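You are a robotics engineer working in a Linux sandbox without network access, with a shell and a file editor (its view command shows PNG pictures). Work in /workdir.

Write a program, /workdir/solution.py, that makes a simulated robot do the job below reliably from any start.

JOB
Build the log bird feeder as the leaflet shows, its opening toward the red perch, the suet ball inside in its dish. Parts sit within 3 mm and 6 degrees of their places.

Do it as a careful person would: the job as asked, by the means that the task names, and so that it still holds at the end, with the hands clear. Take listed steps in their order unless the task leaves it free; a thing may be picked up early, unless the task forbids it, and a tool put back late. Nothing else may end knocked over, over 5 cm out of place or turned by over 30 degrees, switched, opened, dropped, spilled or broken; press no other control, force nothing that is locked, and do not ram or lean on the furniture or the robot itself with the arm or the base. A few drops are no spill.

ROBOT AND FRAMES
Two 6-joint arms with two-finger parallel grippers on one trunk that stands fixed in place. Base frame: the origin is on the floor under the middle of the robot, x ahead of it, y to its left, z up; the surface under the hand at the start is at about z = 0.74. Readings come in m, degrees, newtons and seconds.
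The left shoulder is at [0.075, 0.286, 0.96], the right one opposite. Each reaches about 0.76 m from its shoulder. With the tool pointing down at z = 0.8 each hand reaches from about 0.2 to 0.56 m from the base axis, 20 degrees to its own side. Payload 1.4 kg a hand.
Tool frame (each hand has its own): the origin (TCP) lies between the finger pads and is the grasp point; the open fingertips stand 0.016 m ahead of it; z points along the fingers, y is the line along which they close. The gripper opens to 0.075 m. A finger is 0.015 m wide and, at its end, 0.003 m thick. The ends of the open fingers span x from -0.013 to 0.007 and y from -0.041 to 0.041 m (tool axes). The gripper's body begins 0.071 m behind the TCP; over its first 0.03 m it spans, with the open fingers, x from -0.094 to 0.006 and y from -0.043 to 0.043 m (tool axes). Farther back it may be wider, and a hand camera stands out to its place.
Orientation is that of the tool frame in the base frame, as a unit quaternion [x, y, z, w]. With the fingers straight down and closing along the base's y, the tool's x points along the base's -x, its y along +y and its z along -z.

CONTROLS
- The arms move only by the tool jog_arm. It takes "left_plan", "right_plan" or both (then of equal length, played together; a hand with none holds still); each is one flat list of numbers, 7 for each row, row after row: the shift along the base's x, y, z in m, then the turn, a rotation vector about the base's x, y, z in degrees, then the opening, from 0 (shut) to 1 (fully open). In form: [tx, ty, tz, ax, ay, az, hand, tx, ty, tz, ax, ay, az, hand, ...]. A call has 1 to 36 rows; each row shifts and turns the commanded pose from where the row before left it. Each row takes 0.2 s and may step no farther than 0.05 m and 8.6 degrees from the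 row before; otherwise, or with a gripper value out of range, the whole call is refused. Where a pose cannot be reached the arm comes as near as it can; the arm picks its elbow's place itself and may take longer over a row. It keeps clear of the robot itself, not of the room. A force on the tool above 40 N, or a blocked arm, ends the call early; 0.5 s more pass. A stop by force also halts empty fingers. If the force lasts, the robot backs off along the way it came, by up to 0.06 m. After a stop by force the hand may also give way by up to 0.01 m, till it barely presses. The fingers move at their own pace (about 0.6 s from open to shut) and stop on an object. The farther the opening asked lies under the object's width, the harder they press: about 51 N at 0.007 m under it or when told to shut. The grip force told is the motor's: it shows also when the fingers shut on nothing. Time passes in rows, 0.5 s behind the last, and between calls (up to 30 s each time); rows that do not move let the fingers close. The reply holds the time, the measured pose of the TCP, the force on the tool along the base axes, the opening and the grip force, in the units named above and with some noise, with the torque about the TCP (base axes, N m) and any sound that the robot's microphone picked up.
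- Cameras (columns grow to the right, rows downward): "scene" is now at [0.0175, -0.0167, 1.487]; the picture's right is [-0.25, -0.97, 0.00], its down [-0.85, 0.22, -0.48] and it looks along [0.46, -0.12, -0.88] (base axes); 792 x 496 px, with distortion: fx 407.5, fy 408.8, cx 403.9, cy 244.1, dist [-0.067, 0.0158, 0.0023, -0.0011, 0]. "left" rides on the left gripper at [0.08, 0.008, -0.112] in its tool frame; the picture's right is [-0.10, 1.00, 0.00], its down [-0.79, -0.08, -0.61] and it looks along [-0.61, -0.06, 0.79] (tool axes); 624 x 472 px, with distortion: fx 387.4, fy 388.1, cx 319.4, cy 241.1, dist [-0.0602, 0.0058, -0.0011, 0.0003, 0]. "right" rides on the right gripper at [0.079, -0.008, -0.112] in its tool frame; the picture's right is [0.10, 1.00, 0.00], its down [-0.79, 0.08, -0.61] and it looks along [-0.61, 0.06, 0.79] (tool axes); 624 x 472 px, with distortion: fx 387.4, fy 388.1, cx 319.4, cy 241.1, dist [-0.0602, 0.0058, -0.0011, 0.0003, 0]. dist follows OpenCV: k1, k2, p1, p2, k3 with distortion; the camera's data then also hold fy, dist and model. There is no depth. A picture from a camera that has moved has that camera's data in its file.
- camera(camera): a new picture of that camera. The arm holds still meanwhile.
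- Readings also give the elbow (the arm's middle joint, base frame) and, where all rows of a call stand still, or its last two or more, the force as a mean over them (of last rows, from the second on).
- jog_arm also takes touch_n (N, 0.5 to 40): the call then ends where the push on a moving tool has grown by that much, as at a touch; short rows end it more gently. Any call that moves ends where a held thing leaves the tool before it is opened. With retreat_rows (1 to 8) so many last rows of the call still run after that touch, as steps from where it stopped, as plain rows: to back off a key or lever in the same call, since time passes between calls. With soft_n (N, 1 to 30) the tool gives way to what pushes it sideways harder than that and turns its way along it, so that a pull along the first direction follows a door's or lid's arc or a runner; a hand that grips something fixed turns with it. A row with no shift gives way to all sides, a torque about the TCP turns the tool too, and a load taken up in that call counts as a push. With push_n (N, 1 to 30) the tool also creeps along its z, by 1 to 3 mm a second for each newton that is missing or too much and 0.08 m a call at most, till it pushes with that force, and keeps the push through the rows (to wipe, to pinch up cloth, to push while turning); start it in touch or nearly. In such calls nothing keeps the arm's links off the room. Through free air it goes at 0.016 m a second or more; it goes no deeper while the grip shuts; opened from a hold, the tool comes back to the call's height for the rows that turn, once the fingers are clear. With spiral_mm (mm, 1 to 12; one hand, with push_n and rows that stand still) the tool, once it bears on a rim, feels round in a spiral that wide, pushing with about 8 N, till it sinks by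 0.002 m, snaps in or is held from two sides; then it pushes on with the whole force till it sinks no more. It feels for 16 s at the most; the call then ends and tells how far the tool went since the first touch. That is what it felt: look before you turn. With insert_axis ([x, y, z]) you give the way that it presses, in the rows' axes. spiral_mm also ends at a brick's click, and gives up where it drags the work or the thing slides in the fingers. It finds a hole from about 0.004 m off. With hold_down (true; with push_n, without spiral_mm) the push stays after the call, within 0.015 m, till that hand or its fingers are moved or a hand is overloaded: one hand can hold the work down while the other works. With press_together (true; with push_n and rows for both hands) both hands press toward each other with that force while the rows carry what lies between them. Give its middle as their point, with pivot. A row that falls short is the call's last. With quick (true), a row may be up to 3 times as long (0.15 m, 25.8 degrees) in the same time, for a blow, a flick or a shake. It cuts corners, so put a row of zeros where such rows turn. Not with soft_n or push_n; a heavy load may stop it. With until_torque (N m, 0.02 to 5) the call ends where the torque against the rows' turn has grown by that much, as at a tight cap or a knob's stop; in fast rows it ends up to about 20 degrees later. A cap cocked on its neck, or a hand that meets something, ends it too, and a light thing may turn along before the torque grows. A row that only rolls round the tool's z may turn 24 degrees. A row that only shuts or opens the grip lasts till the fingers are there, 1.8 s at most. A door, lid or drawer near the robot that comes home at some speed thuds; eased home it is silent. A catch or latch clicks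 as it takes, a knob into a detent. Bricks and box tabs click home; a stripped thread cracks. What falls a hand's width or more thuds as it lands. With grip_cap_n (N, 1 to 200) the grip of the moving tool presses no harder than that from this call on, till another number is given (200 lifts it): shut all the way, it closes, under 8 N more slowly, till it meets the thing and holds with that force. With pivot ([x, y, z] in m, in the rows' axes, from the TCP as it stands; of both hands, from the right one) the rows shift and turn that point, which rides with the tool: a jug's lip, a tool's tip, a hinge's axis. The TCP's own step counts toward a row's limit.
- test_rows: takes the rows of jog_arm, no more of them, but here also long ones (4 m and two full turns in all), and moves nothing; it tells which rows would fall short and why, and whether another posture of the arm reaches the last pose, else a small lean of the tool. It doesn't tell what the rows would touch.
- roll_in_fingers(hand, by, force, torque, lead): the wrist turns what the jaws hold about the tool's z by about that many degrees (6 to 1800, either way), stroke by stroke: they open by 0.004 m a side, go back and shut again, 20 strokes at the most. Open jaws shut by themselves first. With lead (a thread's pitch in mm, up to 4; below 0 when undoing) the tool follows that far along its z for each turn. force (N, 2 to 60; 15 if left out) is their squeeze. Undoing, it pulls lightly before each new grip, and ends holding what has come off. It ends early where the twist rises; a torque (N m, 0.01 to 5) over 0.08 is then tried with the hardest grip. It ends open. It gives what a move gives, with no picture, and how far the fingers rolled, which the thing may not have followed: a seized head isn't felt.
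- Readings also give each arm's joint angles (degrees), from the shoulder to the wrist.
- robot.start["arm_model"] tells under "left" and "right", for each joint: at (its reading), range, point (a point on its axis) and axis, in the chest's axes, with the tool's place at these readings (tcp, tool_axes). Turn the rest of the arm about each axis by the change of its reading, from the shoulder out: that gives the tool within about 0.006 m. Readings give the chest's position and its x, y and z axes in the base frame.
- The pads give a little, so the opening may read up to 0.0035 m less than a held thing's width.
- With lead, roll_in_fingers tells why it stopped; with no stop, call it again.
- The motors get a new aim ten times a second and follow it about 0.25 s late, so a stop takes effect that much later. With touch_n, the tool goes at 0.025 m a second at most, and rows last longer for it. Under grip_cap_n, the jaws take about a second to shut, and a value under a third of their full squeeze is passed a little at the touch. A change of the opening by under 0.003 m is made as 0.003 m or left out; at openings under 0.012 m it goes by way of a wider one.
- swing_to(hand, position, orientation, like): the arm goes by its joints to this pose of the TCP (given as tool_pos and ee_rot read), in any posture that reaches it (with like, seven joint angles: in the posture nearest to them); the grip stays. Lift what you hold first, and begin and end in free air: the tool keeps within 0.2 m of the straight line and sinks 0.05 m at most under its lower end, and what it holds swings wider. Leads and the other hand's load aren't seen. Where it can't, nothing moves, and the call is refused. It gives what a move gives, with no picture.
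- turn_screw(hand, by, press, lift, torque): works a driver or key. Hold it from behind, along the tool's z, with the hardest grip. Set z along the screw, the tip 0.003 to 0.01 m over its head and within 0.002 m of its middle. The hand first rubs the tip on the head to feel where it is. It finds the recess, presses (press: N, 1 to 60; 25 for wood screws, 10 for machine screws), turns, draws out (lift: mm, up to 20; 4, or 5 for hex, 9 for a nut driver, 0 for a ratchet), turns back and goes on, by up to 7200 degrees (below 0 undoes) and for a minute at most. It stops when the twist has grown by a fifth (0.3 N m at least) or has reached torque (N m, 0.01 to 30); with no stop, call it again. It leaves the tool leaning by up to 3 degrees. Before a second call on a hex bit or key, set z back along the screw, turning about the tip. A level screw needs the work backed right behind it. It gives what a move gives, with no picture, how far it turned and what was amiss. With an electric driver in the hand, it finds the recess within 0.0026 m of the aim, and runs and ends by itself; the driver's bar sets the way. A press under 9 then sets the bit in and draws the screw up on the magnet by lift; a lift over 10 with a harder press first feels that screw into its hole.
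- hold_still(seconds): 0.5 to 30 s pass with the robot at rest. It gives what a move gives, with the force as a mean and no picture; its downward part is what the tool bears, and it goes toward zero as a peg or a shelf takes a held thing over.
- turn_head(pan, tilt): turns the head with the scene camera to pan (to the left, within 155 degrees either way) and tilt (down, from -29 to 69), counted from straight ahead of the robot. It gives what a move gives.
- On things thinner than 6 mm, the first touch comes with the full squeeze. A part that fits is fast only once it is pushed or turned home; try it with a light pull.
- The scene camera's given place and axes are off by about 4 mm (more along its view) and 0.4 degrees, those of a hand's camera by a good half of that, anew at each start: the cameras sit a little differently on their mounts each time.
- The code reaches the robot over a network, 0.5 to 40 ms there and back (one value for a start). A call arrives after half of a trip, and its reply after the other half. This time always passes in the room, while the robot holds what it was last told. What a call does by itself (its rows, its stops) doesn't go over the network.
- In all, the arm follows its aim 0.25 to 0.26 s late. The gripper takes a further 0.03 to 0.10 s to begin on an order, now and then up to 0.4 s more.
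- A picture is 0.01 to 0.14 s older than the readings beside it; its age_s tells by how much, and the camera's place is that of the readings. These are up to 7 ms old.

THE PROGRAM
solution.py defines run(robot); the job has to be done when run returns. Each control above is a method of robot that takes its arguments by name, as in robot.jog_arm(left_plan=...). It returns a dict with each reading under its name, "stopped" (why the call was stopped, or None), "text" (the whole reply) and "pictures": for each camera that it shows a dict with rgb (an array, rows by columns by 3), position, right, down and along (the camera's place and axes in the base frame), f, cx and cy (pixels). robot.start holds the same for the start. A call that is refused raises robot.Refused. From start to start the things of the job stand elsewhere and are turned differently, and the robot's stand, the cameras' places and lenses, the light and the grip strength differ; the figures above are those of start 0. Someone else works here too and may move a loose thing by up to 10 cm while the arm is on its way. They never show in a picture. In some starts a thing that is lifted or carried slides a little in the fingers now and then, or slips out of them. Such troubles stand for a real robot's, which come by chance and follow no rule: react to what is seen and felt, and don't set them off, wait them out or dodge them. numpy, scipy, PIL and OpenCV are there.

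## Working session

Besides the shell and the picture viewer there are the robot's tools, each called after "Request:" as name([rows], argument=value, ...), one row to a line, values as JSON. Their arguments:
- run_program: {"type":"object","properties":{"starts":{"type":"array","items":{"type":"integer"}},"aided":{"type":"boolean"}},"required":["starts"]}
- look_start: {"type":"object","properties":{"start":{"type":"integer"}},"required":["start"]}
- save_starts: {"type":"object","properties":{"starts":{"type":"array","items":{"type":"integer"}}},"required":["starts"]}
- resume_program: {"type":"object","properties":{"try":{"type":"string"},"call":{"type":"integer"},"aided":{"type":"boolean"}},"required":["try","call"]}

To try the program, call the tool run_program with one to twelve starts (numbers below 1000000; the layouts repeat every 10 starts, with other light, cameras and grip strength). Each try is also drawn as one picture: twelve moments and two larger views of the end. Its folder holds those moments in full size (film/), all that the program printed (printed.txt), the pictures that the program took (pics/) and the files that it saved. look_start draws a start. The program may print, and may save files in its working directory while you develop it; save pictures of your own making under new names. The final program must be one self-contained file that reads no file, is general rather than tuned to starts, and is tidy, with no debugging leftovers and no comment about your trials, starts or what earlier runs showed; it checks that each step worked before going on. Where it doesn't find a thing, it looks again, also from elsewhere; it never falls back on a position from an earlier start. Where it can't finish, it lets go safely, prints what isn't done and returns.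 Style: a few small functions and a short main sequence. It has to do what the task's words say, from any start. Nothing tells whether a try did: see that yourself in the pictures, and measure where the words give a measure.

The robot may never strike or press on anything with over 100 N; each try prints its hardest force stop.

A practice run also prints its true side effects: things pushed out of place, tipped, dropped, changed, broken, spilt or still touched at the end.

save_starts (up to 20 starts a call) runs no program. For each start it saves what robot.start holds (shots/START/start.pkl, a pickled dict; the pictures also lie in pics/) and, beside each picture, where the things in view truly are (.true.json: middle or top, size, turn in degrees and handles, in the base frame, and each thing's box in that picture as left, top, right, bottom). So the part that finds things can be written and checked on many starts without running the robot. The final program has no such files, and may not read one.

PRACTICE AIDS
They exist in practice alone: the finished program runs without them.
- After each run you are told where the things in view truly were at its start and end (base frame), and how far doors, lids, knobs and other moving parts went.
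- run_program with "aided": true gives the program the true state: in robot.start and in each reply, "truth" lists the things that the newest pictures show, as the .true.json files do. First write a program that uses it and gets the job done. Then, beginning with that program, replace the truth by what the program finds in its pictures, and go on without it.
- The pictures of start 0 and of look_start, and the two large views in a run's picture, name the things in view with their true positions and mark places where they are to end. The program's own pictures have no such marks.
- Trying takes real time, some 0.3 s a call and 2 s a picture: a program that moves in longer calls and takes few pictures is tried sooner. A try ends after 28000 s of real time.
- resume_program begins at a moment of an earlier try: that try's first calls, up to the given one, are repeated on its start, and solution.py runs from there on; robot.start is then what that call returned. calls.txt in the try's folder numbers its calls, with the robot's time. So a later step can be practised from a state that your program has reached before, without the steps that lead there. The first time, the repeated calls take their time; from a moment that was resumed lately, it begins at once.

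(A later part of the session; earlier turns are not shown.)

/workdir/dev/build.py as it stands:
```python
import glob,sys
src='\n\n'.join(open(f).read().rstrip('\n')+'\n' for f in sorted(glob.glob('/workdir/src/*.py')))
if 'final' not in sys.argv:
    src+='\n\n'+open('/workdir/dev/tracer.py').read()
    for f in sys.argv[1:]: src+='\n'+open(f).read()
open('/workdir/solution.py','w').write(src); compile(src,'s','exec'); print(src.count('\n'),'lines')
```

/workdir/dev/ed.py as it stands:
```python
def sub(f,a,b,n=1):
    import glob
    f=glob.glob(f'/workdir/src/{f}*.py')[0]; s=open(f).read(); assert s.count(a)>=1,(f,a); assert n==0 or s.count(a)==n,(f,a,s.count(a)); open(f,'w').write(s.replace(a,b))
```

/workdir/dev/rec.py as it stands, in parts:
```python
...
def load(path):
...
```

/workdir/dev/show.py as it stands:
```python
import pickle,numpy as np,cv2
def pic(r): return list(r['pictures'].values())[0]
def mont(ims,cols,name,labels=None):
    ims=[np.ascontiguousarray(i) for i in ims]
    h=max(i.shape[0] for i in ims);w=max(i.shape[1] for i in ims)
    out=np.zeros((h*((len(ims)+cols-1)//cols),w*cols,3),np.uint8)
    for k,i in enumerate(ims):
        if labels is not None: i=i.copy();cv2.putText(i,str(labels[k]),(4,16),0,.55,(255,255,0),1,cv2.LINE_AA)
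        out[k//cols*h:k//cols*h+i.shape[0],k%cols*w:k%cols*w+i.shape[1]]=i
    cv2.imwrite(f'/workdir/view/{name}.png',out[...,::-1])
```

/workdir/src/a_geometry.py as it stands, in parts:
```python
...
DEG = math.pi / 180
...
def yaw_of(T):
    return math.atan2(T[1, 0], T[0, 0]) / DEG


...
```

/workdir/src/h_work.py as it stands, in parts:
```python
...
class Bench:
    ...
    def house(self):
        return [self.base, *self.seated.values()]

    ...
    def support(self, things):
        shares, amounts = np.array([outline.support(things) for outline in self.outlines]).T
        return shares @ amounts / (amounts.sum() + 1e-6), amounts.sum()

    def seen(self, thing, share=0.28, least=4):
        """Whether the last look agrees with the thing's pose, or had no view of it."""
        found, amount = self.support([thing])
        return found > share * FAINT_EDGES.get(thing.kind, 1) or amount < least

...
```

```bash
cd /workdir/dev; export OMP_NUM_THREADS=1; cat ocr.py | head -40; cat pm.py; ls ../runs/037_start9007 ../runs/037_start9007/film; ls ../runs/037_start9007/pics | wc -l; ls ../runs/037_start9007/pics | tail -12
```

```text
"""reads the labelled true end positions from the end view in film.png"""
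import numpy as np,cv2,sys,glob,functools
from PIL import Image,ImageDraw,ImageFont
F=ImageFont.load_default()
NAMES={'pale cross log':'cross','long log':'long','corner stub':'stub','pale gable':'gable','dark ridge beam':'ridge','shingle roof panel':'roof','red bell turret':'turret','feeder base':'base'}
BASE_Y=[-.2,-.2,0,-.2,-.2,-.25,-.25,-.2,-.15,-.15]
def draw(t):
    im=Image.new('L',(int(F.getlength(t))+1,12)); ImageDraw.Draw(im).text((0,0),t,font=F,fill=255); return cv2.GaussianBlur(np.float32(im)/255,(0,0),.5)
def read(d):
    sz=Image.open(glob.glob(d+'/pics/*scene.png')[0]).size; im=Image.open(d+'/film.png').convert('RGB'); h=im.size[1]; a=np.float32(im.crop((0,h*3//5,640,h)).resize(sz,Image.LANCZOS)); Y=np.clip((np.minimum(a[...,0],a[...,1])-1.6*a[...,2])/255,0,1)*(np.abs(a[...,0]-a[...,1])<25); Y=np.pad(Y,((0,0),(0,150))); Y=np.float32(Y+np.random.rand(*Y.shape)*.02); out=[]
    for name,kind in NAMES.items():
        r=cv2.matchTemplate(Y,draw(name+': 0.'),cv2.TM_CCOEFF_NORMED)
        for y,x in np.argwhere((r>.72)&(r>=cv2.dilate(r,np.ones((5,5)))))[:6]:
            t=name+': 0.'
            def ext(opts):
                def sc(o):
                    m=draw(t+o); w0=int(F.getlength(t)); return (((m-Y[y:y+12,x:x+m.shape[1]])**2)[:,w0:-1]).mean()
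                return t+min(opts,key=sc)
            for k in range(3):
                for _ in range(3): t=ext('0123456789')
                t+='0'
                if k<2: t=ext([', 0.',', -0.'])
            out.append((kind,np.array([float(s) for s in t[len(name)+1:].split(',')])))
    return out
NOM={'cross':[(505,65,789),(505,-65,789),(505,65,825),(505,-65,825)],'long':[(550,0,807),(550,0,843),(460,0,843)],'stub':[(460,65,807),(460,-65,807)],'gable':[(505,65,869),(505,-65,869)],'ridge':[(505,0,900)],'roof':[(560,0,882),(450,0,882)],'turret':[(505,0,941)],'base':[(505,0,763)]}
NUM={'cross':[2,3,7,8],'long':[4,9,10],'stub':[5,6],'gable':[11,12],'ridge':[13],'roof':[14,15],'turret':[16],'base':[-1]}
def offsets(d):
    o={}
    for k,p in read(d):
        e=p*1e3-[0,BASE_Y[int(d[-1])]*1e3,0]-np.array(NOM[k]); i=np.abs(e).sum(1).argmin(); o[NUM[k][i]]=(k,e[i].round().astype(int))
    return dict(sorted(o.items()))
if __name__=='__main__':
    for r in sys.argv[1:]:
        for d in sorted(glob.glob(f'/workdir/runs/{int(r):03d}_*')): print(d.split('/')[-1][1:].replace('start',''),' '.join(f'{k[0]}{n}({e[0]},{e[1]}{",z%d"%e[2] if e[2] else ""})' for n,(k,e) in offsets(d).items()))
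import sys,glob,cv2,numpy as np
from show import mont
r,s=sys.argv[1].split('_'); d=f'/workdir/runs/{int(r):03d}_start{s}/pics/'
o=dict(a.split('=') for a in sys.argv[2:] if '=' in a); ns=[a for a in sys.argv[2:] if '=' not in a]
ims=[]
for n in ns:
    im=cv2.imread(glob.glob(d+f'{int(n):03d}_*.png')[0])[...,::-1]
    if 'crop' in o: a,b,c,e=map(int,o['crop'].split(',')); im=im[b:e,a:c]
    k=float(o.get('s',1)); ims.append(cv2.resize((255*(im/255)**.75).astype(np.uint8),None,fx=k,fy=k,interpolation=cv2.INTER_CUBIC))
mont(ims,int(o.get('cols',3)),'a',ns)
../runs/037_start9007:
calls.txt
film
film.png
pics
printed.txt
solution.py

../runs/037_start9007/film:
00_0s.png
01_79s.png
02_135s.png
03_248s.png
04_390s.png
05_557s.png
06_628s.png
07_823s.png
08_1020s.png
09_1207s.png
10_1323s.png
11_1392s.png
682
752_left.json
752_left.png
755_right.json
755_right.png
756_left.json
756_left.png
759_right.json
759_right.png
760_left.json
760_left.png
763_scene.json
763_scene.png
```

View /workdir/runs/037_start9007/film.png

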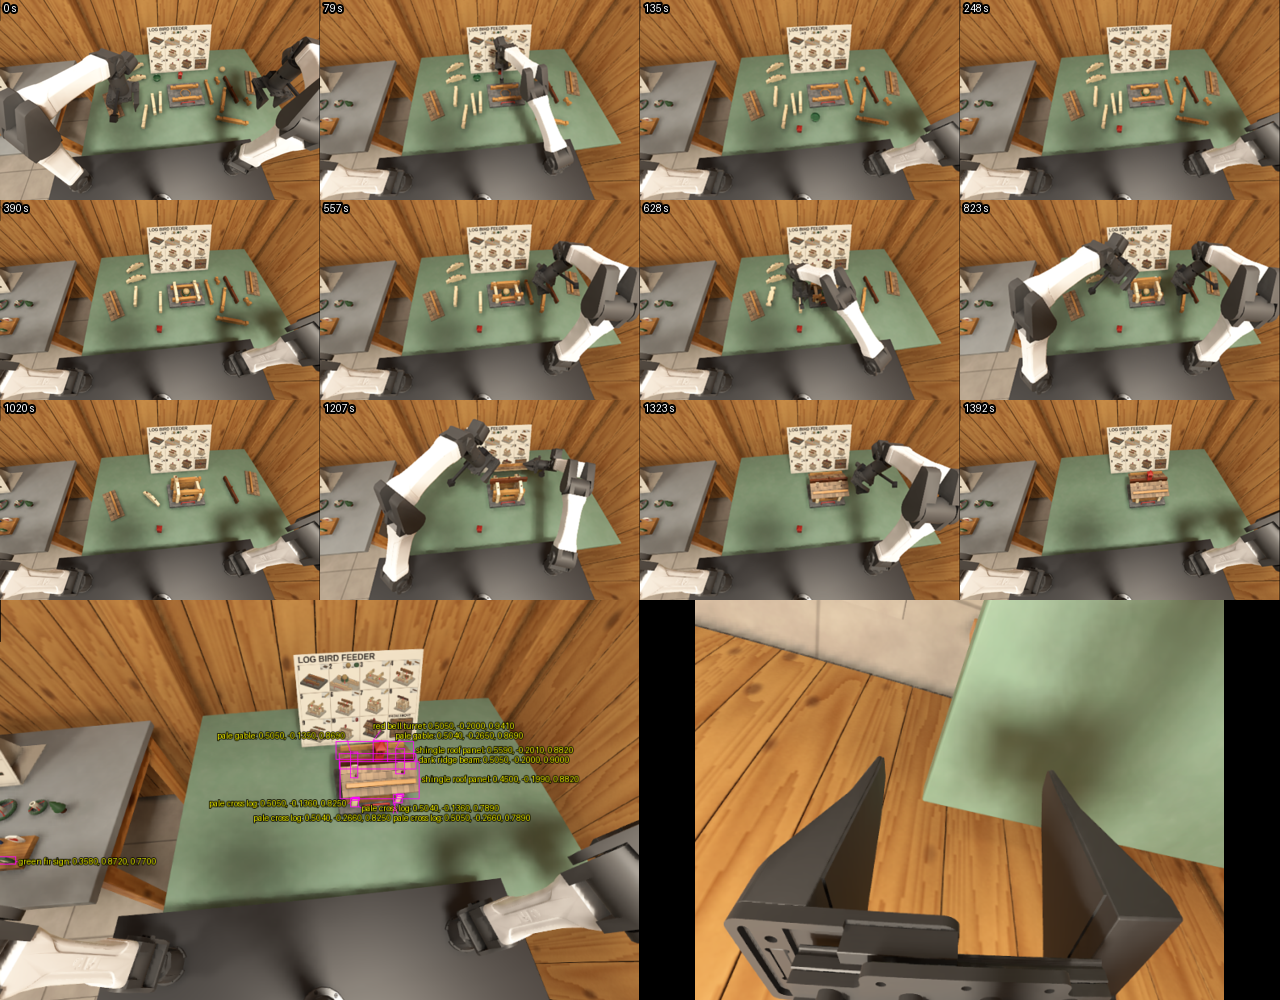

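```bash
cd /workdir/dev; export OMP_NUM_THREADS=1; cat > ends.py <<'E'
import sys,glob,json,cv2,numpy as np
BASE_Y=[-.2,-.2,0,-.2,-.2,-.25,-.25,-.2,-.15,-.15]
def crop(f,p,half,size=300):
    j=json.load(open(f[:-4]+'.json')); d=np.array(p)-j['position']; z=d@j['along']
    u,v=j['cx']+j['f']*(d@j['right'])/z,j['cy']+j['f']*(d@j['down'])/z; r=int(j['f']*half/z)
    im=cv2.getRectSubPix(cv2.imread(f),(2*r,2*r),(float(u),float(v)))
    return cv2.resize((255*(im/255)**.7).astype(np.uint8),(size,size),interpolation=cv2.INTER_CUBIC)
cols=[]
for d in sorted(glob.glob(f'/workdir/runs/{int(sys.argv[1]):03d}_*')):
    y=BASE_Y[int(d[-1])]; fs=sorted(glob.glob(d+'/pics/*.png'),key=lambda f:int(f.split('/')[-1].split('_')[0]))
    last=json.load(open(fs[-2][:-4]+'.json'))
    same=[f for f in fs if f.split('_')[-1]==fs[-2].split('_')[-1] and np.linalg.norm(np.subtract(json.load(open(f[:-4]+'.json'))['position'],last['position']))<.04]
    sc=[f for f in fs if 'scene' in f]
    a=crop(same[len(same)*2//3],(.505,y,.80),.11); b=crop(fs[-2],(.505,y,.84),.15)
    cv2.putText(a,d[-5:],(3,18),0,.6,(0,0,255),2); cols.append(np.vstack([a,b]))
n=(len(cols)+1)//2; cols+=[cols[0]*0]*(2*n-len(cols))
cv2.imwrite('/workdir/view/a.png',np.vstack([np.hstack(cols[:n]),np.hstack(cols[n:])]))
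E
python ends.py 37
```

```text
(no output)
```

View /workdir/view/a.png

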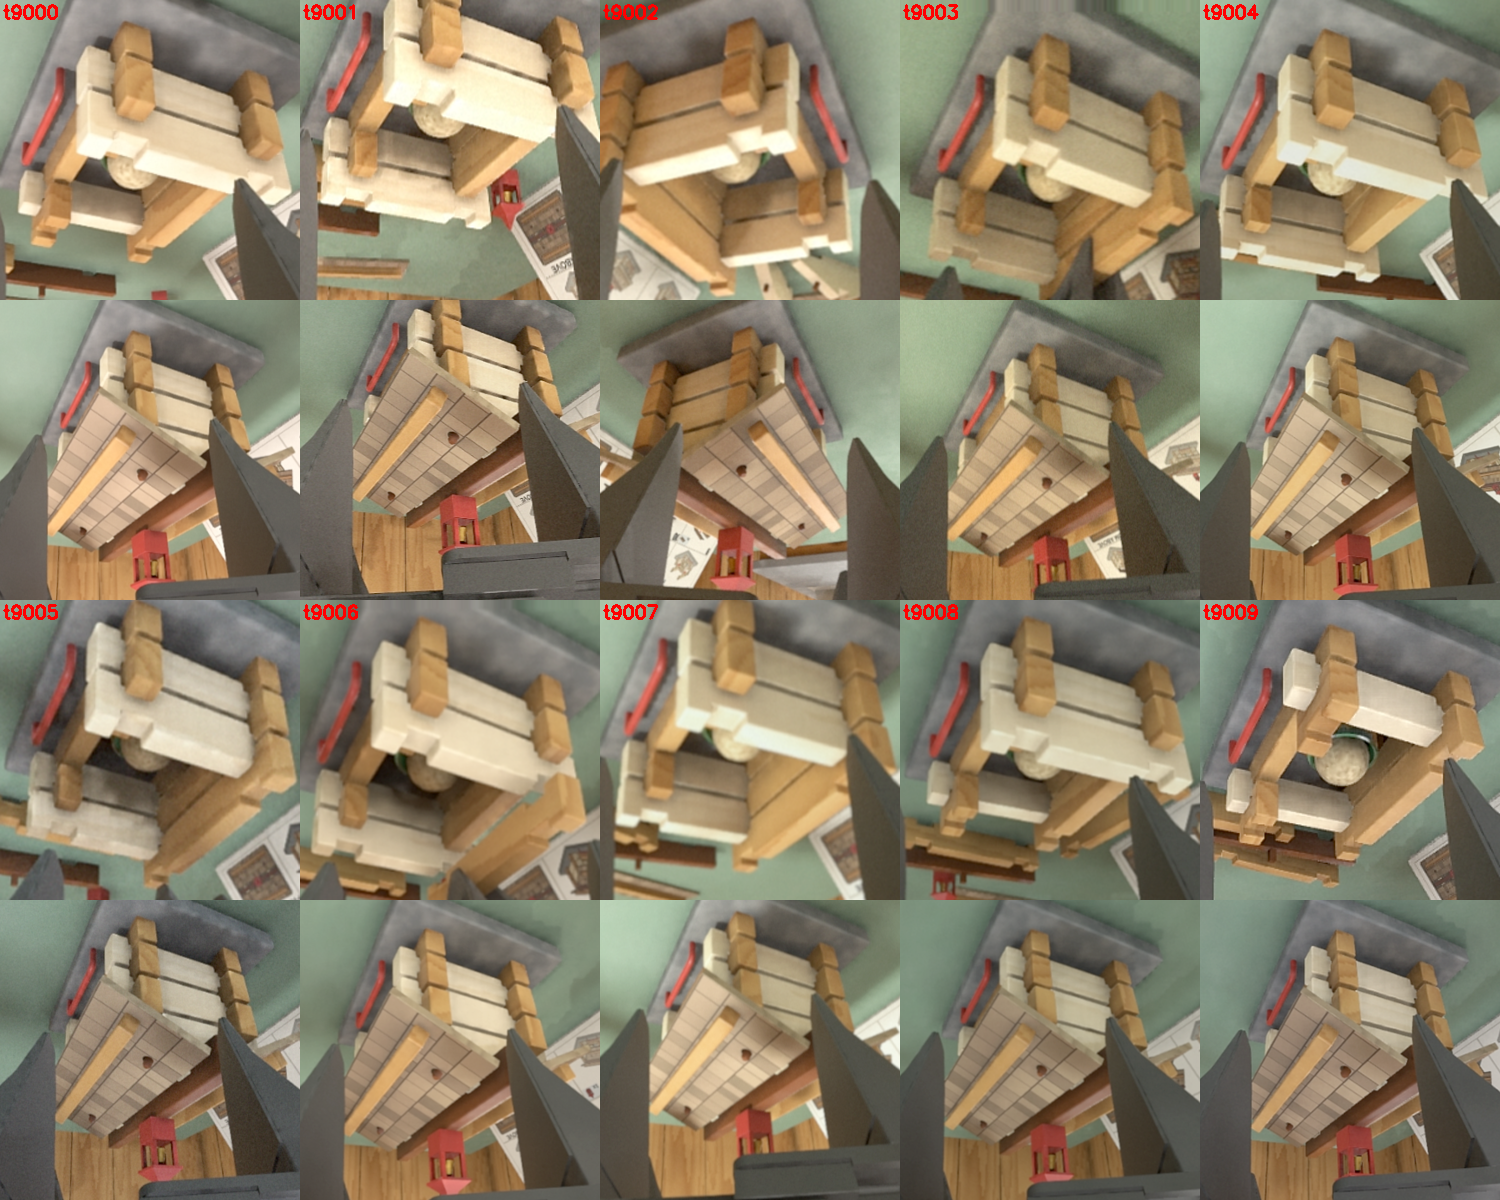

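```bash
cd /workdir/dev; export OMP_NUM_THREADS=1; sed -n 108,165p ../runs/037_start9007/calls.txt | cut -c1-110; ls ../runs/037_start9007/pics | grep png | sed -n 42,75p | tr '\n' ' '
```

```text
108 215.4 s jog_arm
109 215.4 s camera
110 215.4 s camera
111 218.8 s jog_arm
112 218.8 s camera
113 218.8 s camera
114 221.5 s jog_arm
115 223.4 s jog_arm
116 223.4 s camera
117 223.5 s camera
118 229.3 s jog_arm
119 229.3 s camera
120 229.4 s camera
121 232.8 s jog_arm
122 232.8 s camera
123 232.9 s camera
124 234.9 s jog_arm
125 236.9 s jog_arm
126 237.6 s jog_arm
127 239.3 s jog_arm
128 244.1 s jog_arm
129 247.7 s jog_arm
130 247.7 s camera
131 249.4 s turn_head
132 249.4 s camera
133 251.4 s turn_head
134 251.4 s camera
135 253.5 s turn_head
136 258.4 s jog_arm
137 258.4 s camera
138 261.9 s jog_arm
139 261.9 s camera
140 266.6 s jog_arm
141 276.6 s jog_arm
142 276.6 s camera
143 279.8 s jog_arm
144 279.8 s camera
145 283.9 s jog_arm
146 283.9 s camera
147 286.0 s jog_arm
148 287.2 s jog_arm
149 289.1 s jog_arm
150 289.1 s camera
151 291.8 s jog_arm
152 296.8 s jog_arm
153 296.8 s camera
154 296.8 s camera
155 300.6 s jog_arm
156 300.6 s camera
157 300.6 s camera
158 304.5 s jog_arm
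159 304.5 s camera
160 304.5 s camera
161 308.0 s jog_arm
162 308.0 s camera
163 308.1 s camera
164 311.0 s jog_arm
165 312.9 s jog_arm
115_scene.png 117_right.png 120_right.png 124_right.png 128_right.png 129_left.png 131_right.png 132_left.png 134_right.png 135_left.png 137_right.png 138_left.png 142_right.png 143_left.png 145_right.png 146_left.png 148_right.png 149_left.png 158_scene.png 160_scene.png 162_scene.png 165_right.png 167_right.png 171_right.png 173_right.png 176_right.png 180_right.png 183_right.png 184_left.png 187_right.png 188_left.png 190_right.png 191_left.png 193_right.png 
```

```bash
cd /workdir/dev; export OMP_NUM_THREADS=1; python pm.py 37_9007 142 143 145 148 165 167 s=0.9
```

```text
(no output)
```

View /workdir/view/a.png

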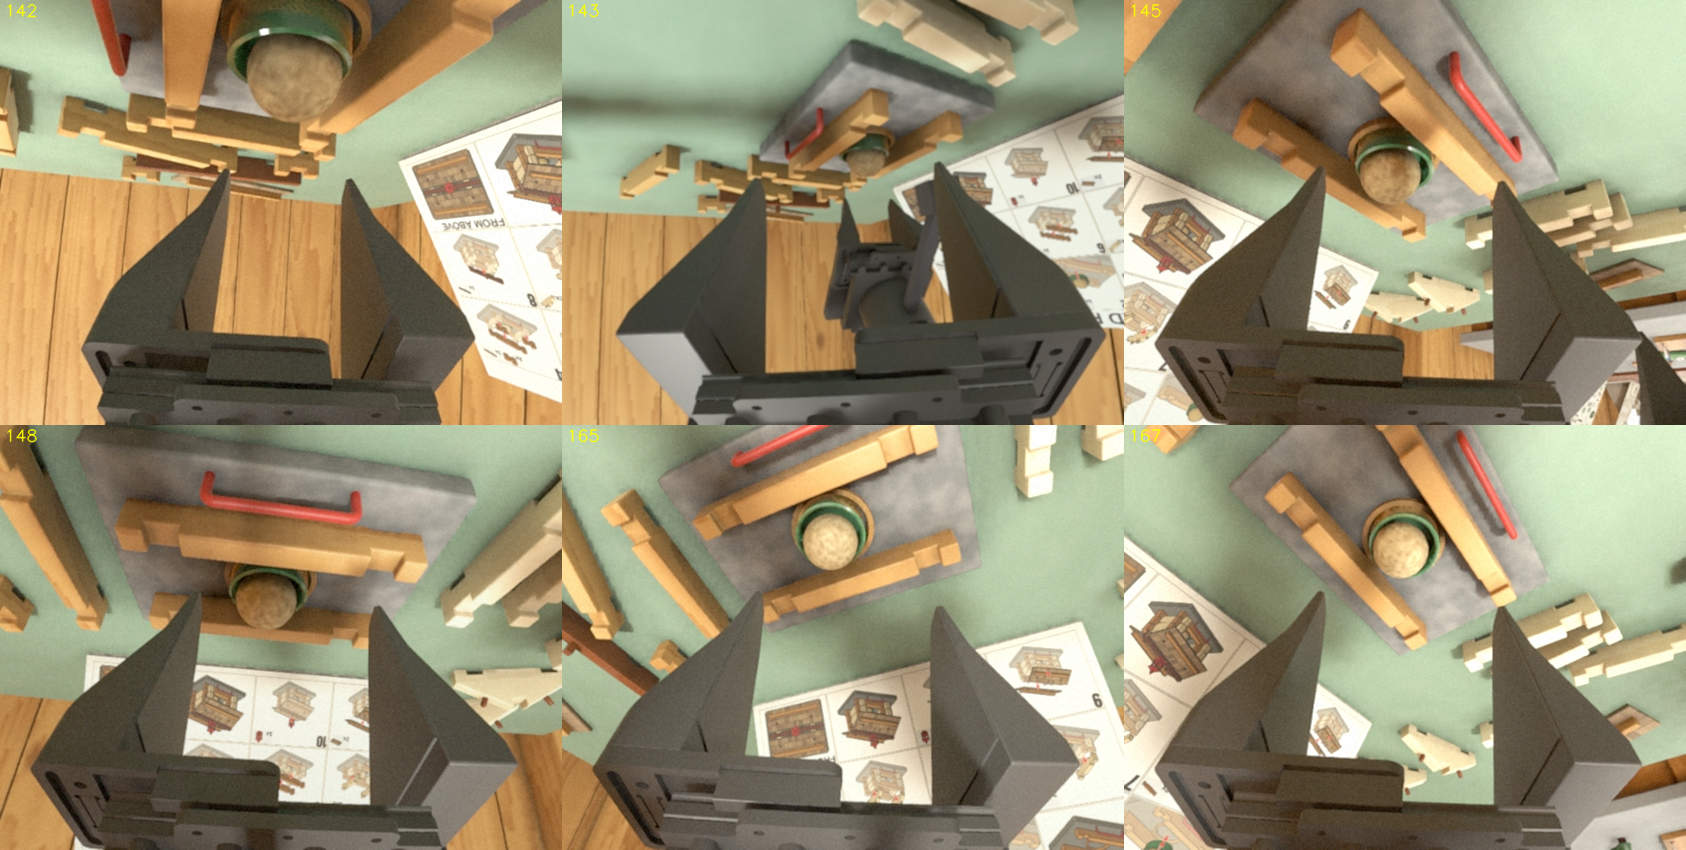

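```bash
cd /workdir/dev; export OMP_NUM_THREADS=1; cat > b_.py <<'E'
from ed import sub
sub('h','''        """Whether the last look shows a part nearly as clearly as the rest of the house."""
        return self.seen(part, 0.6 * self.support([thing for thing in self.house if thing is not part])[0], least)
''','''        """Whether the last look shows a part nearly as clearly as the rest of the house; the hand's shade dulls the ball."""
        usual = self.support([thing for thing in self.house if thing is not part])[0]
        return self.seen(part, (0.35 if part.kind == "ball" else 0.6) * usual, least)
''')
sub('a','''def yaw_of(T):
    return math.atan2(T[1, 0], T[0, 0]) / DEG


''','')
E
python b_.py; grep -l yaw_of *.py | tr '\n' ' '; python build.py; df -h /workdir | tail -1
```

```text
b_.py calib_shapes.py det.py t3.py 2200 lines
/dev/vda        252G   43G   39G  53% /
```

Request:
run_program(starts=[10000,10001,10002,10003,10004,10005,10006,10007,10008,10009,10019,10013])

```text
start 10000: the program ran to its end; ended at 1486 s after 734 calls; force stops 0; side effects: none; picture: runs/038_start10000/film.png
truly, at the start (base frame, m): pale cross log middle [0.647, -0.247, 0.756], turned -61.0 degrees; pale cross log middle [0.335, -0.08, 0.756], turned 2.0 degrees; pale cross log middle [0.389, 0.029, 0.756], turned -17.0 degrees; pale cross log middle [0.503, 0.221, 0.756], turned 2.0 degrees; long log middle [0.504, -0.393, 0.756], turned 11.0 degrees; long log middle [0.246, -0.298, 0.756], turned -100.0 degrees; long log middle [0.384, -0.454, 0.756], turned -6.0 degrees; corner stub middle [0.496, -0.58, 0.756], turned 37.0 degrees; corner stub middle [0.41, -0.555, 0.756], turned 118.0 degrees; pale gable middle [0.571, 0.071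, 0.764], turned -81.0 degrees; pale gable middle [0.675, 0.045, 0.764], turned -91.0 degrees; dark ridge beam middle [0.525, -0.502, 0.762], turned 0.0 degrees; shingle roof panel middle [0.352, 0.196, 0.75], turned -78.0 degrees; shingle roof panel middle [0.554, -0.671, 0.75], turned -178.0 degrees; red bell turret middle [0.724, -0.537, 0.773], turned 122.0 degrees; green feed dish middle [0.65, -0.097, 0.75], turned -168.0 degrees
truly, at the end (base frame, m): pale cross log middle [0.505, -0.265, 0.825], turned 0.0 degrees; pale cross log middle [0.505, -0.265, 0.789], turned 0.0 degrees; pale cross log middle [0.505, -0.135, 0.789], turned 0.0 degrees; pale cross log middle [0.505, -0.135, 0.825], turned 0.0 degrees; long log middle [0.55, -0.2, 0.807], turned -90.0 degrees; long log middle [0.46, -0.2, 0.843], turned 90.0 degrees; long log middle [0.55, -0.2, 0.843], turned -90.0 degrees; corner stub middle [0.46, -0.135, 0.807], turned -90.0 degrees; pale gable middle [0.505, -0.135, 0.869], turned 0.0 degrees; pale gable middle [0.505, -0.265, 0.869], turned 0.0 degrees; dark ridge beam middle [0.505, -0.2, 0.9], turned 90.0 degrees; shingle roof panel middle [0.56, -0.201, 0.882], turned 90.0 degrees; shingle roof panel middle [0.45, -0.2, 0.882], turned -90.0 degrees; red bell turret middle [0.505, -0.201, 0.941], turned -90.0 degrees
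Trouble: the turret is not where it was
Trouble: the turret is not where it was
Trouble: the turret is not where it was

start 10001: the program ran to its end; ended at 1487 s after 749 calls; force stops 0; side effects: none; picture: runs/038_start10001/film.png
truly, at the start (base frame, m): pale cross log middle [0.47, -0.042, 0.756], turned -6.0 degrees; pale cross log middle [0.467, 0.004, 0.756], turned 0.0 degrees; pale cross log middle [0.341, 0.066, 0.756], turned -17.0 degrees; pale cross log middle [0.494, 0.082, 0.756], turned -32.0 degrees; long log middle [0.486, -0.356, 0.756], turned 1.0 degrees; long log middle [0.497, -0.395, 0.756], turned 2.0 degrees; long log middle [0.439, -0.437, 0.756], turned 179.0 degrees; corner stub middle [0.399, -0.546, 0.756], turned -52.0 degrees; corner stub middle [0.662, -0.576, 0.756], turned 163.0 degrees; pale gable middle [0.616, 0.089, 0.764], turned -93.0 degrees; pale gable middle [0.752, 0.127, 0.764], turned -6.0 degrees; dark ridge beam middle [0.453, -0.48, 0.762], turned 3.0 degrees; shingle roof panel middle [0.548, 0.268, 0.75], turned 153.0 degrees; shingle roof panel middle [0.572, -0.682, 0.75], turned -165.0 degrees; red bell turret middle [0.649, -0.329, 0.773], turned -79.0 degrees; green feed dish middle [0.655, -0.034, 0.75], turned -78.0 degrees
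truly, at the end (base frame, m): pale cross log middle [0.506, -0.135, 0.825], turned 0.0 degrees; pale cross log middle [0.506, -0.265, 0.825], turned 0.0 degrees; pale cross log middle [0.505, -0.135, 0.789], turned 0.0 degrees; pale cross log middle [0.505, -0.266, 0.789], turned -180.0 degrees; long log middle [0.46, -0.199, 0.843], turned 90.0 degrees; long log middle [0.55, -0.2, 0.807], turned 90.0 degrees; long log middle [0.55, -0.199, 0.843], turned 90.0 degrees; corner stub middle [0.46, -0.135, 0.807], turned 90.0 degrees; pale gable middle [0.505, -0.265, 0.869], turned -180.0 degrees; pale gable middle [0.505, -0.135, 0.869], turned 0.0 degrees; dark ridge beam middle [0.505, -0.199, 0.9], turned -90.0 degrees; shingle roof panel middle [0.559, -0.2, 0.882], turned 90.0 degrees; shingle roof panel middle [0.45, -0.201, 0.882], turned -90.0 degrees; red bell turret middle [0.505, -0.199, 0.941], turned -90.0 degrees
Trouble: the dish is not where it was
Trouble: the cross does not sit right

start 10002: the program ran to its end; ended at 1229 s after 651 calls; force stops 0; side effects: none; picture: runs/038_start10002/film.png
truly, at the start (base frame, m): pale cross log middle [0.362, -0.058, 0.756], turned -109.0 degrees; pale cross log middle [0.453, 0.165, 0.756], turned 8.0 degrees; pale cross log middle [0.402, 0.546, 0.756], turned -14.0 degrees; pale cross log middle [0.267, 0.232, 0.756], turned 133.0 degrees; long log middle [0.537, -0.148, 0.756], turned 1.0 degrees; long log middle [0.525, -0.186, 0.756], turned -2.0 degrees; long log middle [0.466, -0.54, 0.756], turned -171.0 degrees; corner stub middle [0.246, -0.252, 0.756], turned 153.0 degrees; corner stub middle [0.263, -0.1, 0.756], turned 90.0 degrees; pale gable middle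 [0.589, 0.303, 0.764], turned -96.0 degrees; pale gable middle [0.501, 0.307, 0.764], turned 124.0 degrees; dark ridge beam middle [0.543, -0.247, 0.762], turned 6.0 degrees; shingle roof panel middle [0.513, 0.434, 0.75], turned 0.0 degrees; shingle roof panel middle [0.464, -0.428, 0.75], turned -173.0 degrees; red bell turret middle [0.708, -0.268, 0.773], turned -37.0 degrees; green feed dish middle [0.622, 0.167, 0.75], turned 100.0 degrees
truly, at the end (base frame, m): pale cross log middle [0.505, 0.065, 0.789], turned 0.0 degrees; pale cross log middle [0.505, 0.065, 0.825], turned 0.0 degrees; pale cross log middle [0.505, -0.066, 0.789], turned 0.0 degrees; long log middle [0.549, 0.001, 0.843], turned 90.0 degrees; long log middle [0.459, 0.0, 0.843], turned 90.0 degrees; long log middle [0.55, 0.0, 0.807], turned -90.0 degrees; corner stub middle [0.46, 0.065, 0.807], turned 90.0 degrees; pale gable middle [0.504, -0.065, 0.869], turned -180.0 degrees; pale gable middle [0.504, 0.065, 0.869], turned 180.0 degrees; dark ridge beam middle [0.504, 0.0, 0.9], turned 90.0 degrees; shingle roof panel middle [0.559, 0.0, 0.882], turned 90.0 degrees; shingle roof panel middle [0.449, 0.001, 0.882], turned -90.0 degrees; red bell turret middle [0.503, 0.0, 0.941], turned -180.0 degrees

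start 10003: the program ran to its end; ended at 1241 s after 640 calls; force stops 0; side effects: none; picture: runs/038_start10003/film.png
truly, at the start (base frame, m): pale cross log middle [0.315, -0.173, 0.756], turned -144.0 degrees; pale cross log middle [0.503, -0.04, 0.756], turned -6.0 degrees; pale cross log middle [0.45, 0.055, 0.756], turned -14.0 degrees; pale cross log middle [0.465, 0.105, 0.756], turned 0.0 degrees; long log middle [0.317, -0.46, 0.756], turned 6.0 degrees; long log middle [0.514, -0.382, 0.756], turned 12.0 degrees; long log middle [0.691, -0.562, 0.756], turned 108.0 degrees; corner stub middle [0.404, -0.54, 0.756], turned -8.0 degrees; corner stub middle [0.541, -0.607, 0.756], turned -142.0 degrees; pale gable middle [0.601, 0.304, 0.764], turned 0.0 degrees; pale gable middle [0.637, 0.043, 0.764], turned 153.0 degrees; dark ridge beam middle [0.515, -0.5, 0.762], turned 0.0 degrees; shingle roof panel middle [0.502, 0.2, 0.75], turned 11.0 degrees; shingle roof panel middle [0.382, -0.668, 0.75], turned 149.0 degrees; red bell turret middle [0.309, -0.336, 0.773], turned 141.0 degrees; green feed dish middle [0.642, -0.221, 0.75], turned 154.0 degrees
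truly, at the end (base frame, m): pale cross log middle [0.504, -0.135, 0.789], turned -180.0 degrees; pale cross log middle [0.504, -0.264, 0.825], turned 0.0 degrees; pale cross log middle [0.504, -0.134, 0.825], turned 0.0 degrees; pale cross log middle [0.504, -0.265, 0.789], turned 0.0 degrees; long log middle [0.55, -0.2, 0.843], turned -90.0 degrees; long log middle [0.549, -0.199, 0.807], turned -90.0 degrees; long log middle [0.46, -0.2, 0.843], turned -90.0 degrees; corner stub middle [0.459, -0.135, 0.807], turned 91.0 degrees; pale gable middle [0.504, -0.134, 0.869], turned 0.0 degrees; pale gable middle [0.505, -0.265, 0.869], turned 180.0 degrees; dark ridge beam middle [0.505, -0.199, 0.9], turned 90.0 degrees; shingle roof panel middle [0.559, -0.199, 0.882], turned 90.0 degrees; shingle roof panel middle [0.45, -0.2, 0.882], turned -90.0 degrees; red bell turret middle [0.505, -0.199, 0.941], turned 90.0 degrees

start 10004: the program ran to its end; ended at 1380 s after 703 calls; force stops 0; side effects: none; picture: runs/038_start10004/film.png
truly, at the start (base frame, m): pale cross log middle [0.436, -0.011, 0.756], turned 26.0 degrees; pale cross log middle [0.405, 0.115, 0.756], turned 4.0 degrees; pale cross log middle [0.44, 0.064, 0.756], turned 1.0 degrees; pale cross log middle [0.707, 0.138, 0.756], turned -6.0 degrees; long log middle [0.521, -0.351, 0.756], turned 11.0 degrees; long log middle [0.5, -0.407, 0.756], turned 0.0 degrees; long log middle [0.476, -0.452, 0.756], turned -6.0 degrees; corner stub middle [0.46, -0.518, 0.756], turned 97.0 degrees; corner stub middle [0.54, -0.559, 0.756], turned 167.0 degrees; pale gable middle [0.598, -0.001, 0.764], turned -115.0 degrees; pale gable middle [0.549, 0.328, 0.764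], turned 21.0 degrees; dark ridge beam middle [0.718, -0.449, 0.762], turned 6.0 degrees; shingle roof panel middle [0.52, 0.235, 0.75], turned 0.0 degrees; shingle roof panel middle [0.606, -0.66, 0.75], turned -170.0 degrees; red bell turret middle [0.632, -0.171, 0.773], turned -116.0 degrees; green feed dish middle [0.368, -0.139, 0.75], turned 14.0 degrees
truly, at the end (base frame, m): pale cross log middle [0.505, -0.136, 0.789], turned 0.0 degrees; pale cross log middle [0.505, -0.135, 0.825], turned 0.0 degrees; pale cross log middle [0.505, -0.266, 0.789], turned 0.0 degrees; pale cross log middle [0.504, -0.265, 0.825], turned 0.0 degrees; long log middle [0.459, -0.199, 0.843], turned 90.0 degrees; long log middle [0.55, -0.2, 0.807], turned 90.0 degrees; long log middle [0.549, -0.2, 0.843], turned -90.0 degrees; corner stub middle [0.46, -0.135, 0.807], turned 90.0 degrees; pale gable middle [0.504, -0.135, 0.869], turned 179.0 degrees; pale gable middle [0.504, -0.265, 0.869], turned -1.0 degrees; dark ridge beam middle [0.504, -0.2, 0.9], turned -90.0 degrees; shingle roof panel middle [0.559, -0.201, 0.882], turned 90.0 degrees; shingle roof panel middle [0.449, -0.198, 0.882], turned -90.0 degrees; red bell turret middle [0.504, -0.2, 0.941], turned -1.0 degrees

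start 10005: the program ran to its end; ended at 1465 s after 749 calls; force stops 0; side effects: none; picture: runs/038_start10005/film.png
truly, at the start (base frame, m): pale cross log middle [0.477, -0.091, 0.756], turned 7.0 degrees; pale cross log middle [0.429, -0.012, 0.756], turned -2.0 degrees; pale cross log middle [0.487, 0.107, 0.756], turned -178.0 degrees; pale cross log middle [0.445, 0.052, 0.756], turned 11.0 degrees; long log middle [0.463, -0.396, 0.756], turned -2.0 degrees; long log middle [0.506, -0.44, 0.756], turned -2.0 degrees; long log middle [0.541, -0.49, 0.756], turned 0.0 degrees; corner stub middle [0.664, -0.687, 0.756], turned 47.0 degrees; corner stub middle [0.657, -0.329, 0.756], turned 44.0 degrees; pale gable middle [0.577, -0.004, 0.764], turned -92.0 degrees; pale gable middle [0.676, -0.037, 0.764], turned 85.0 degrees; dark ridge beam middle [0.474, -0.549, 0.762], turned 2.0 degrees; shingle roof panel middle [0.535, 0.231, 0.75], turned -20.0 degrees; shingle roof panel middle [0.421, -0.706, 0.75], turned -51.0 degrees; red bell turret middle [0.608, -0.618, 0.773], turned -34.0 degrees; green feed dish middle [0.351, -0.21, 0.75], turned 88.0 degrees
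truly, at the end (base frame, m): pale cross log middle [0.506, -0.185, 0.825], turned 0.0 degrees; pale cross log middle [0.506, -0.315, 0.825], turned 0.0 degrees; pale cross log middle [0.505, -0.315, 0.789], turned 180.0 degrees; pale cross log middle [0.505, -0.185, 0.789], turned 0.0 degrees; long log middle [0.551, -0.251, 0.807], turned -90.0 degrees; long log middle [0.46, -0.249, 0.843], turned 90.0 degrees; long log middle [0.55, -0.25, 0.843], turned 90.0 degrees; corner stub middle [0.461, -0.186, 0.807], turned 90.0 degrees; pale gable middle [0.505, -0.185, 0.869], turned 0.0 degrees; pale gable middle [0.505, -0.315, 0.869], turned 0.0 degrees; dark ridge beam middle [0.505, -0.249, 0.9], turned -90.0 degrees; shingle roof panel middle [0.559, -0.25, 0.882], turned 90.0 degrees; shingle roof panel middle [0.45, -0.25, 0.882], turned -90.0 degrees; red bell turret middle [0.505, -0.249, 0.941], turned 0.0 degrees

start 10006: the program ran to its end; ended at 1369 s after 667 calls; force stops 0; side effects: none; picture: runs/038_start10006/film.png
truly, at the start (base frame, m): pale cross log middle [0.398, -0.106, 0.756], turned 176.0 degrees; pale cross log middle [0.429, -0.059, 0.756], turned -7.0 degrees; pale cross log middle [0.256, -0.023, 0.756], turned -2.0 degrees; pale cross log middle [0.464, 0.014, 0.756], turned -159.0 degrees; long log middle [0.314, -0.576, 0.756], turned 100.0 degrees; long log middle [0.475, -0.462, 0.756], turned -2.0 degrees; long log middle [0.5, -0.5, 0.756], turned -1.0 degrees; corner stub middle [0.519, -0.579, 0.756], turned 19.0 degrees; corner stub middle [0.652, -0.433, 0.756], turned -58.0 degrees; pale gable middle [0.588, -0.011, 0.764], turned -91.0 degrees; pale gable middle [0.753, 0.006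, 0.764], turned 1.0 degrees; dark ridge beam middle [0.522, -0.534, 0.762], turned 0.0 degrees; shingle roof panel middle [0.444, 0.222, 0.75], turned 147.0 degrees; shingle roof panel middle [0.545, -0.694, 0.75], turned -173.0 degrees; red bell turret middle [0.659, -0.495, 0.773], turned 74.0 degrees; green feed dish middle [0.649, -0.145, 0.75], turned -15.0 degrees
truly, at the end (base frame, m): pale cross log middle [0.505, -0.315, 0.789], turned -180.0 degrees; pale cross log middle [0.505, -0.185, 0.825], turned 0.0 degrees; pale cross log middle [0.505, -0.315, 0.825], turned 1.0 degrees; pale cross log middle [0.505, -0.185, 0.789], turned -180.0 degrees; long log middle [0.55, -0.249, 0.807], turned 90.0 degrees; long log middle [0.55, -0.25, 0.843], turned -90.0 degrees; long log middle [0.46, -0.25, 0.843], turned 90.0 degrees; corner stub middle [0.46, -0.185, 0.807], turned 90.0 degrees; pale gable middle [0.505, -0.185, 0.869], turned 0.0 degrees; pale gable middle [0.505, -0.315, 0.869], turned 0.0 degrees; dark ridge beam middle [0.505, -0.25, 0.9], turned 90.0 degrees; shingle roof panel middle [0.56, -0.25, 0.882], turned 90.0 degrees; shingle roof panel middle [0.45, -0.25, 0.882], turned -90.0 degrees; red bell turret middle [0.505, -0.251, 0.941], turned 90.0 degrees

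start 10007: the program ran to its end; ended at 1327 s after 676 calls; force stops 0; side effects: none; picture: runs/038_start10007/film.png
truly, at the start (base frame, m): pale cross log middle [0.464, -0.038, 0.756], turned 176.0 degrees; pale cross log middle [0.453, 0.005, 0.756], turned 4.0 degrees; pale cross log middle [0.376, 0.06, 0.756], turned -10.0 degrees; pale cross log middle [0.521, 0.115, 0.756], turned -2.0 degrees; long log middle [0.509, -0.355, 0.756], turned 178.0 degrees; long log middle [0.298, -0.435, 0.756], turned -108.0 degrees; long log middle [0.442, -0.431, 0.756], turned -24.0 degrees; corner stub middle [0.593, -0.44, 0.756], turned -176.0 degrees; corner stub middle [0.412, -0.584, 0.756], turned -164.0 degrees; pale gable middle [0.773, 0.122, 0.764], turned 121.0 degrees; pale gable middle [0.663, 0.114, 0.764], turned -75.0 degrees; dark ridge beam middle [0.517, -0.509, 0.762], turned 4.0 degrees; shingle roof panel middle [0.481, 0.258, 0.75], turned 22.0 degrees; shingle roof panel middle [0.564, -0.693, 0.75], turned 161.0 degrees; red bell turret middle [0.656, -0.191, 0.773], turned 168.0 degrees; green feed dish middle [0.66, -0.03, 0.75], turned 108.0 degrees
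truly, at the end (base frame, m): pale cross log middle [0.505, -0.266, 0.825], turned -180.0 degrees; pale cross log middle [0.504, -0.135, 0.825], turned 0.0 degrees; pale cross log middle [0.504, -0.265, 0.789], turned 0.0 degrees; pale cross log middle [0.505, -0.135, 0.789], turned 0.0 degrees; long log middle [0.459, -0.2, 0.843], turned -90.0 degrees; long log middle [0.55, -0.2, 0.807], turned -90.0 degrees; long log middle [0.549, -0.201, 0.843], turned -90.0 degrees; corner stub middle [0.46, -0.135, 0.807], turned -90.0 degrees; pale gable middle [0.504, -0.265, 0.869], turned 179.0 degrees; pale gable middle [0.505, -0.136, 0.869], turned 0.0 degrees; dark ridge beam middle [0.505, -0.2, 0.9], turned 90.0 degrees; shingle roof panel middle [0.559, -0.202, 0.882], turned 90.0 degrees; shingle roof panel middle [0.45, -0.2, 0.882], turned -90.0 degrees; red bell turret middle [0.504, -0.2, 0.941], turned 180.0 degrees

start 10008: the program ran to its end; ended at 1296 s after 657 calls; force stops 0; side effects: none; picture: runs/038_start10008/film.png
truly, at the start (base frame, m): pale cross log middle [0.393, 0.007, 0.756], turned 0.0 degrees; pale cross log middle [0.465, 0.055, 0.756], turned -2.0 degrees; pale cross log middle [0.454, 0.107, 0.756], turned 6.0 degrees; pale cross log middle [0.408, 0.175, 0.756], turned -9.0 degrees; long log middle [0.655, -0.263, 0.756], turned 79.0 degrees; long log middle [0.465, -0.322, 0.756], turned -14.0 degrees; long log middle [0.53, -0.388, 0.756], turned -6.0 degrees; corner stub middle [0.45, -0.534, 0.756], turned -136.0 degrees; corner stub middle [0.328, -0.336, 0.756], turned 92.0 degrees; pale gable middle [0.594, 0.14, 0.764], turned -97.0 degrees; pale gable middle [0.739, 0.219, 0.764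], turned -91.0 degrees; dark ridge beam middle [0.536, -0.445, 0.762], turned -2.0 degrees; shingle roof panel middle [0.47, 0.321, 0.75], turned 8.0 degrees; shingle roof panel middle [0.66, -0.627, 0.75], turned 171.0 degrees; red bell turret middle [0.527, -0.504, 0.773], turned -43.0 degrees; green feed dish middle [0.609, 0.016, 0.75], turned 72.0 degrees
truly, at the end (base frame, m): pale cross log middle [0.504, -0.085, 0.825], turned 0.0 degrees; pale cross log middle [0.504, -0.215, 0.825], turned 0.0 degrees; pale cross log middle [0.505, -0.215, 0.789], turned 0.0 degrees; pale cross log middle [0.505, -0.085, 0.789], turned 0.0 degrees; long log middle [0.46, -0.15, 0.843], turned -90.0 degrees; long log middle [0.549, -0.149, 0.843], turned -90.0 degrees; long log middle [0.549, -0.15, 0.807], turned 90.0 degrees; corner stub middle [0.46, -0.085, 0.807], turned -90.0 degrees; corner stub middle [0.459, -0.215, 0.807], turned 90.0 degrees; pale gable middle [0.504, -0.085, 0.869], turned 0.0 degrees; pale gable middle [0.505, -0.215, 0.869], turned 0.0 degrees; dark ridge beam middle [0.505, -0.15, 0.9], turned 90.0 degrees; shingle roof panel middle [0.559, -0.151, 0.882], turned 90.0 degrees; shingle roof panel middle [0.45, -0.149, 0.882], turned -90.0 degrees; red bell turret middle [0.505, -0.15, 0.941], turned -90.0 degrees

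start 10009: the program ran to its end; ended at 1371 s after 731 calls; force stops 0; side effects: none; picture: runs/038_start10009/film.png
truly, at the start (base frame, m): pale cross log middle [0.43, 0.004, 0.756], turned 1.0 degrees; pale cross log middle [0.351, -0.097, 0.756], turned -66.0 degrees; pale cross log middle [0.445, 0.11, 0.756], turned -3.0 degrees; pale cross log middle [0.404, 0.165, 0.756], turned -9.0 degrees; long log middle [0.438, -0.307, 0.756], turned -2.0 degrees; long log middle [0.41, -0.523, 0.756], turned -126.0 degrees; long log middle [0.542, -0.398, 0.756], turned -10.0 degrees; corner stub middle [0.559, -0.503, 0.756], turned -176.0 degrees; corner stub middle [0.658, -0.264, 0.756], turned 57.0 degrees; pale gable middle [0.471, 0.045, 0.764], turned 177.0 degrees; pale gable middle [0.632, 0.151, 0.764], turned 2.0 degrees; dark ridge beam middle [0.519, -0.346, 0.762], turned -2.0 degrees; shingle roof panel middle [0.496, 0.32, 0.75], turned -39.0 degrees; shingle roof panel middle [0.735, -0.604, 0.75], turned -144.0 degrees; red bell turret middle [0.635, -0.115, 0.773], turned -99.0 degrees; green feed dish middle [0.658, 0.013, 0.75], turned -102.0 degrees
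truly, at the end (base frame, m): pale cross log middle [0.505, -0.085, 0.825], turned -1.0 degrees; pale cross log middle [0.505, -0.086, 0.789], turned 0.0 degrees; pale cross log middle [0.505, -0.215, 0.825], turned 0.0 degrees; pale cross log middle [0.505, -0.215, 0.789], turned 0.0 degrees; long log middle [0.459, -0.149, 0.843], turned 90.0 degrees; long log middle [0.551, -0.151, 0.807], turned -90.0 degrees; long log middle [0.55, -0.151, 0.843], turned 90.0 degrees; corner stub middle [0.46, -0.085, 0.807], turned -90.0 degrees; pale gable middle [0.505, -0.085, 0.869], turned 179.0 degrees; pale gable middle [0.505, -0.215, 0.869], turned -180.0 degrees; dark ridge beam middle [0.505, -0.151, 0.9], turned -90.0 degrees; shingle roof panel middle [0.56, -0.15, 0.882], turned 90.0 degrees; shingle roof panel middle [0.45, -0.15, 0.882], turned -90.0 degrees; red bell turret middle [0.505, -0.151, 0.941], turned -90.0 degrees

start 10019: the program ran to its end; ended at 1516 s after 780 calls; force stops 0; side effects: none; picture: runs/038_start10019/film.png
truly, at the start (base frame, m): pale cross log middle [0.43, 0.004, 0.756], turned 1.0 degrees; pale cross log middle [0.351, -0.097, 0.756], turned -66.0 degrees; pale cross log middle [0.445, 0.11, 0.756], turned -3.0 degrees; pale cross log middle [0.404, 0.165, 0.756], turned -9.0 degrees; long log middle [0.438, -0.307, 0.756], turned -2.0 degrees; long log middle [0.41, -0.523, 0.756], turned -126.0 degrees; long log middle [0.542, -0.398, 0.756], turned -10.0 degrees; corner stub middle [0.559, -0.503, 0.756], turned -176.0 degrees; corner stub middle [0.658, -0.264, 0.756], turned 57.0 degrees; pale gable middle [0.471, 0.045, 0.764], turned 177.0 degrees; pale gable middle [0.632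, 0.151, 0.764], turned 2.0 degrees; dark ridge beam middle [0.519, -0.346, 0.762], turned -2.0 degrees; shingle roof panel middle [0.496, 0.32, 0.75], turned -39.0 degrees; shingle roof panel middle [0.735, -0.604, 0.75], turned -144.0 degrees; red bell turret middle [0.635, -0.115, 0.773], turned -99.0 degrees; green feed dish middle [0.658, 0.013, 0.75], turned -102.0 degrees
truly, at the end (base frame, m): pale cross log middle [0.505, -0.085, 0.825], turned 0.0 degrees; pale cross log middle [0.505, -0.085, 0.789], turned 0.0 degrees; pale cross log middle [0.505, -0.215, 0.789], turned 0.0 degrees; pale cross log middle [0.506, -0.215, 0.825], turned 0.0 degrees; long log middle [0.46, -0.151, 0.843], turned 91.0 degrees; long log middle [0.55, -0.15, 0.807], turned -90.0 degrees; long log middle [0.551, -0.149, 0.843], turned 91.0 degrees; corner stub middle [0.459, -0.085, 0.807], turned -90.0 degrees; pale gable middle [0.504, -0.086, 0.869], turned -179.0 degrees; pale gable middle [0.506, -0.215, 0.869], turned -179.0 degrees; dark ridge beam middle [0.505, -0.151, 0.9], turned -90.0 degrees; shingle roof panel middle [0.56, -0.15, 0.882], turned 91.0 degrees; shingle roof panel middle [0.45, -0.151, 0.882], turned -89.0 degrees; red bell turret middle [0.505, -0.151, 0.941], turned -90.0 degrees
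Trouble: the stub is not where it was
Trouble: the right hand does not come to its place
Trouble: the right hand does not come to its place

start 10013: the program ran to its end; ended at 1342 s after 681 calls; force stops 0; side effects: none; picture: runs/038_start10013/film.png
truly, at the start (base frame, m): pale cross log middle [0.315, -0.173, 0.756], turned -144.0 degrees; pale cross log middle [0.503, -0.04, 0.756], turned -6.0 degrees; pale cross log middle [0.45, 0.055, 0.756], turned -14.0 degrees; pale cross log middle [0.465, 0.105, 0.756], turned 0.0 degrees; long log middle [0.317, -0.46, 0.756], turned 6.0 degrees; long log middle [0.514, -0.382, 0.756], turned 12.0 degrees; long log middle [0.691, -0.562, 0.756], turned 108.0 degrees; corner stub middle [0.404, -0.54, 0.756], turned -8.0 degrees; corner stub middle [0.541, -0.607, 0.756], turned -142.0 degrees; pale gable middle [0.601, 0.304, 0.764], turned 0.0 degrees; pale gable middle [0.637, 0.043, 0.764], turned 153.0 degrees; dark ridge beam middle [0.515, -0.5, 0.762], turned 0.0 degrees; shingle roof panel middle [0.502, 0.2, 0.75], turned 11.0 degrees; shingle roof panel middle [0.382, -0.668, 0.75], turned 149.0 degrees; red bell turret middle [0.309, -0.336, 0.773], turned 141.0 degrees; green feed dish middle [0.642, -0.221, 0.75], turned 154.0 degrees
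truly, at the end (base frame, m): pale cross log middle [0.504, -0.136, 0.789], turned -180.0 degrees; pale cross log middle [0.504, -0.135, 0.825], turned 0.0 degrees; pale cross log middle [0.504, -0.265, 0.789], turned 0.0 degrees; pale cross log middle [0.504, -0.266, 0.825], turned 0.0 degrees; long log middle [0.549, -0.2, 0.843], turned -90.0 degrees; long log middle [0.549, -0.201, 0.807], turned 90.0 degrees; long log middle [0.459, -0.201, 0.843], turned -90.0 degrees; corner stub middle [0.459, -0.136, 0.807], turned 90.0 degrees; pale gable middle [0.503, -0.135, 0.869], turned 0.0 degrees; pale gable middle [0.504, -0.265, 0.869], turned 0.0 degrees; dark ridge beam middle [0.504, -0.2, 0.9], turned -90.0 degrees; shingle roof panel middle [0.558, -0.201, 0.882], turned 90.0 degrees; shingle roof panel middle [0.449, -0.2, 0.882], turned -90.0 degrees; red bell turret middle [0.504, -0.2, 0.941], turned 90.0 degrees
Trouble: the ball is not where it was
```

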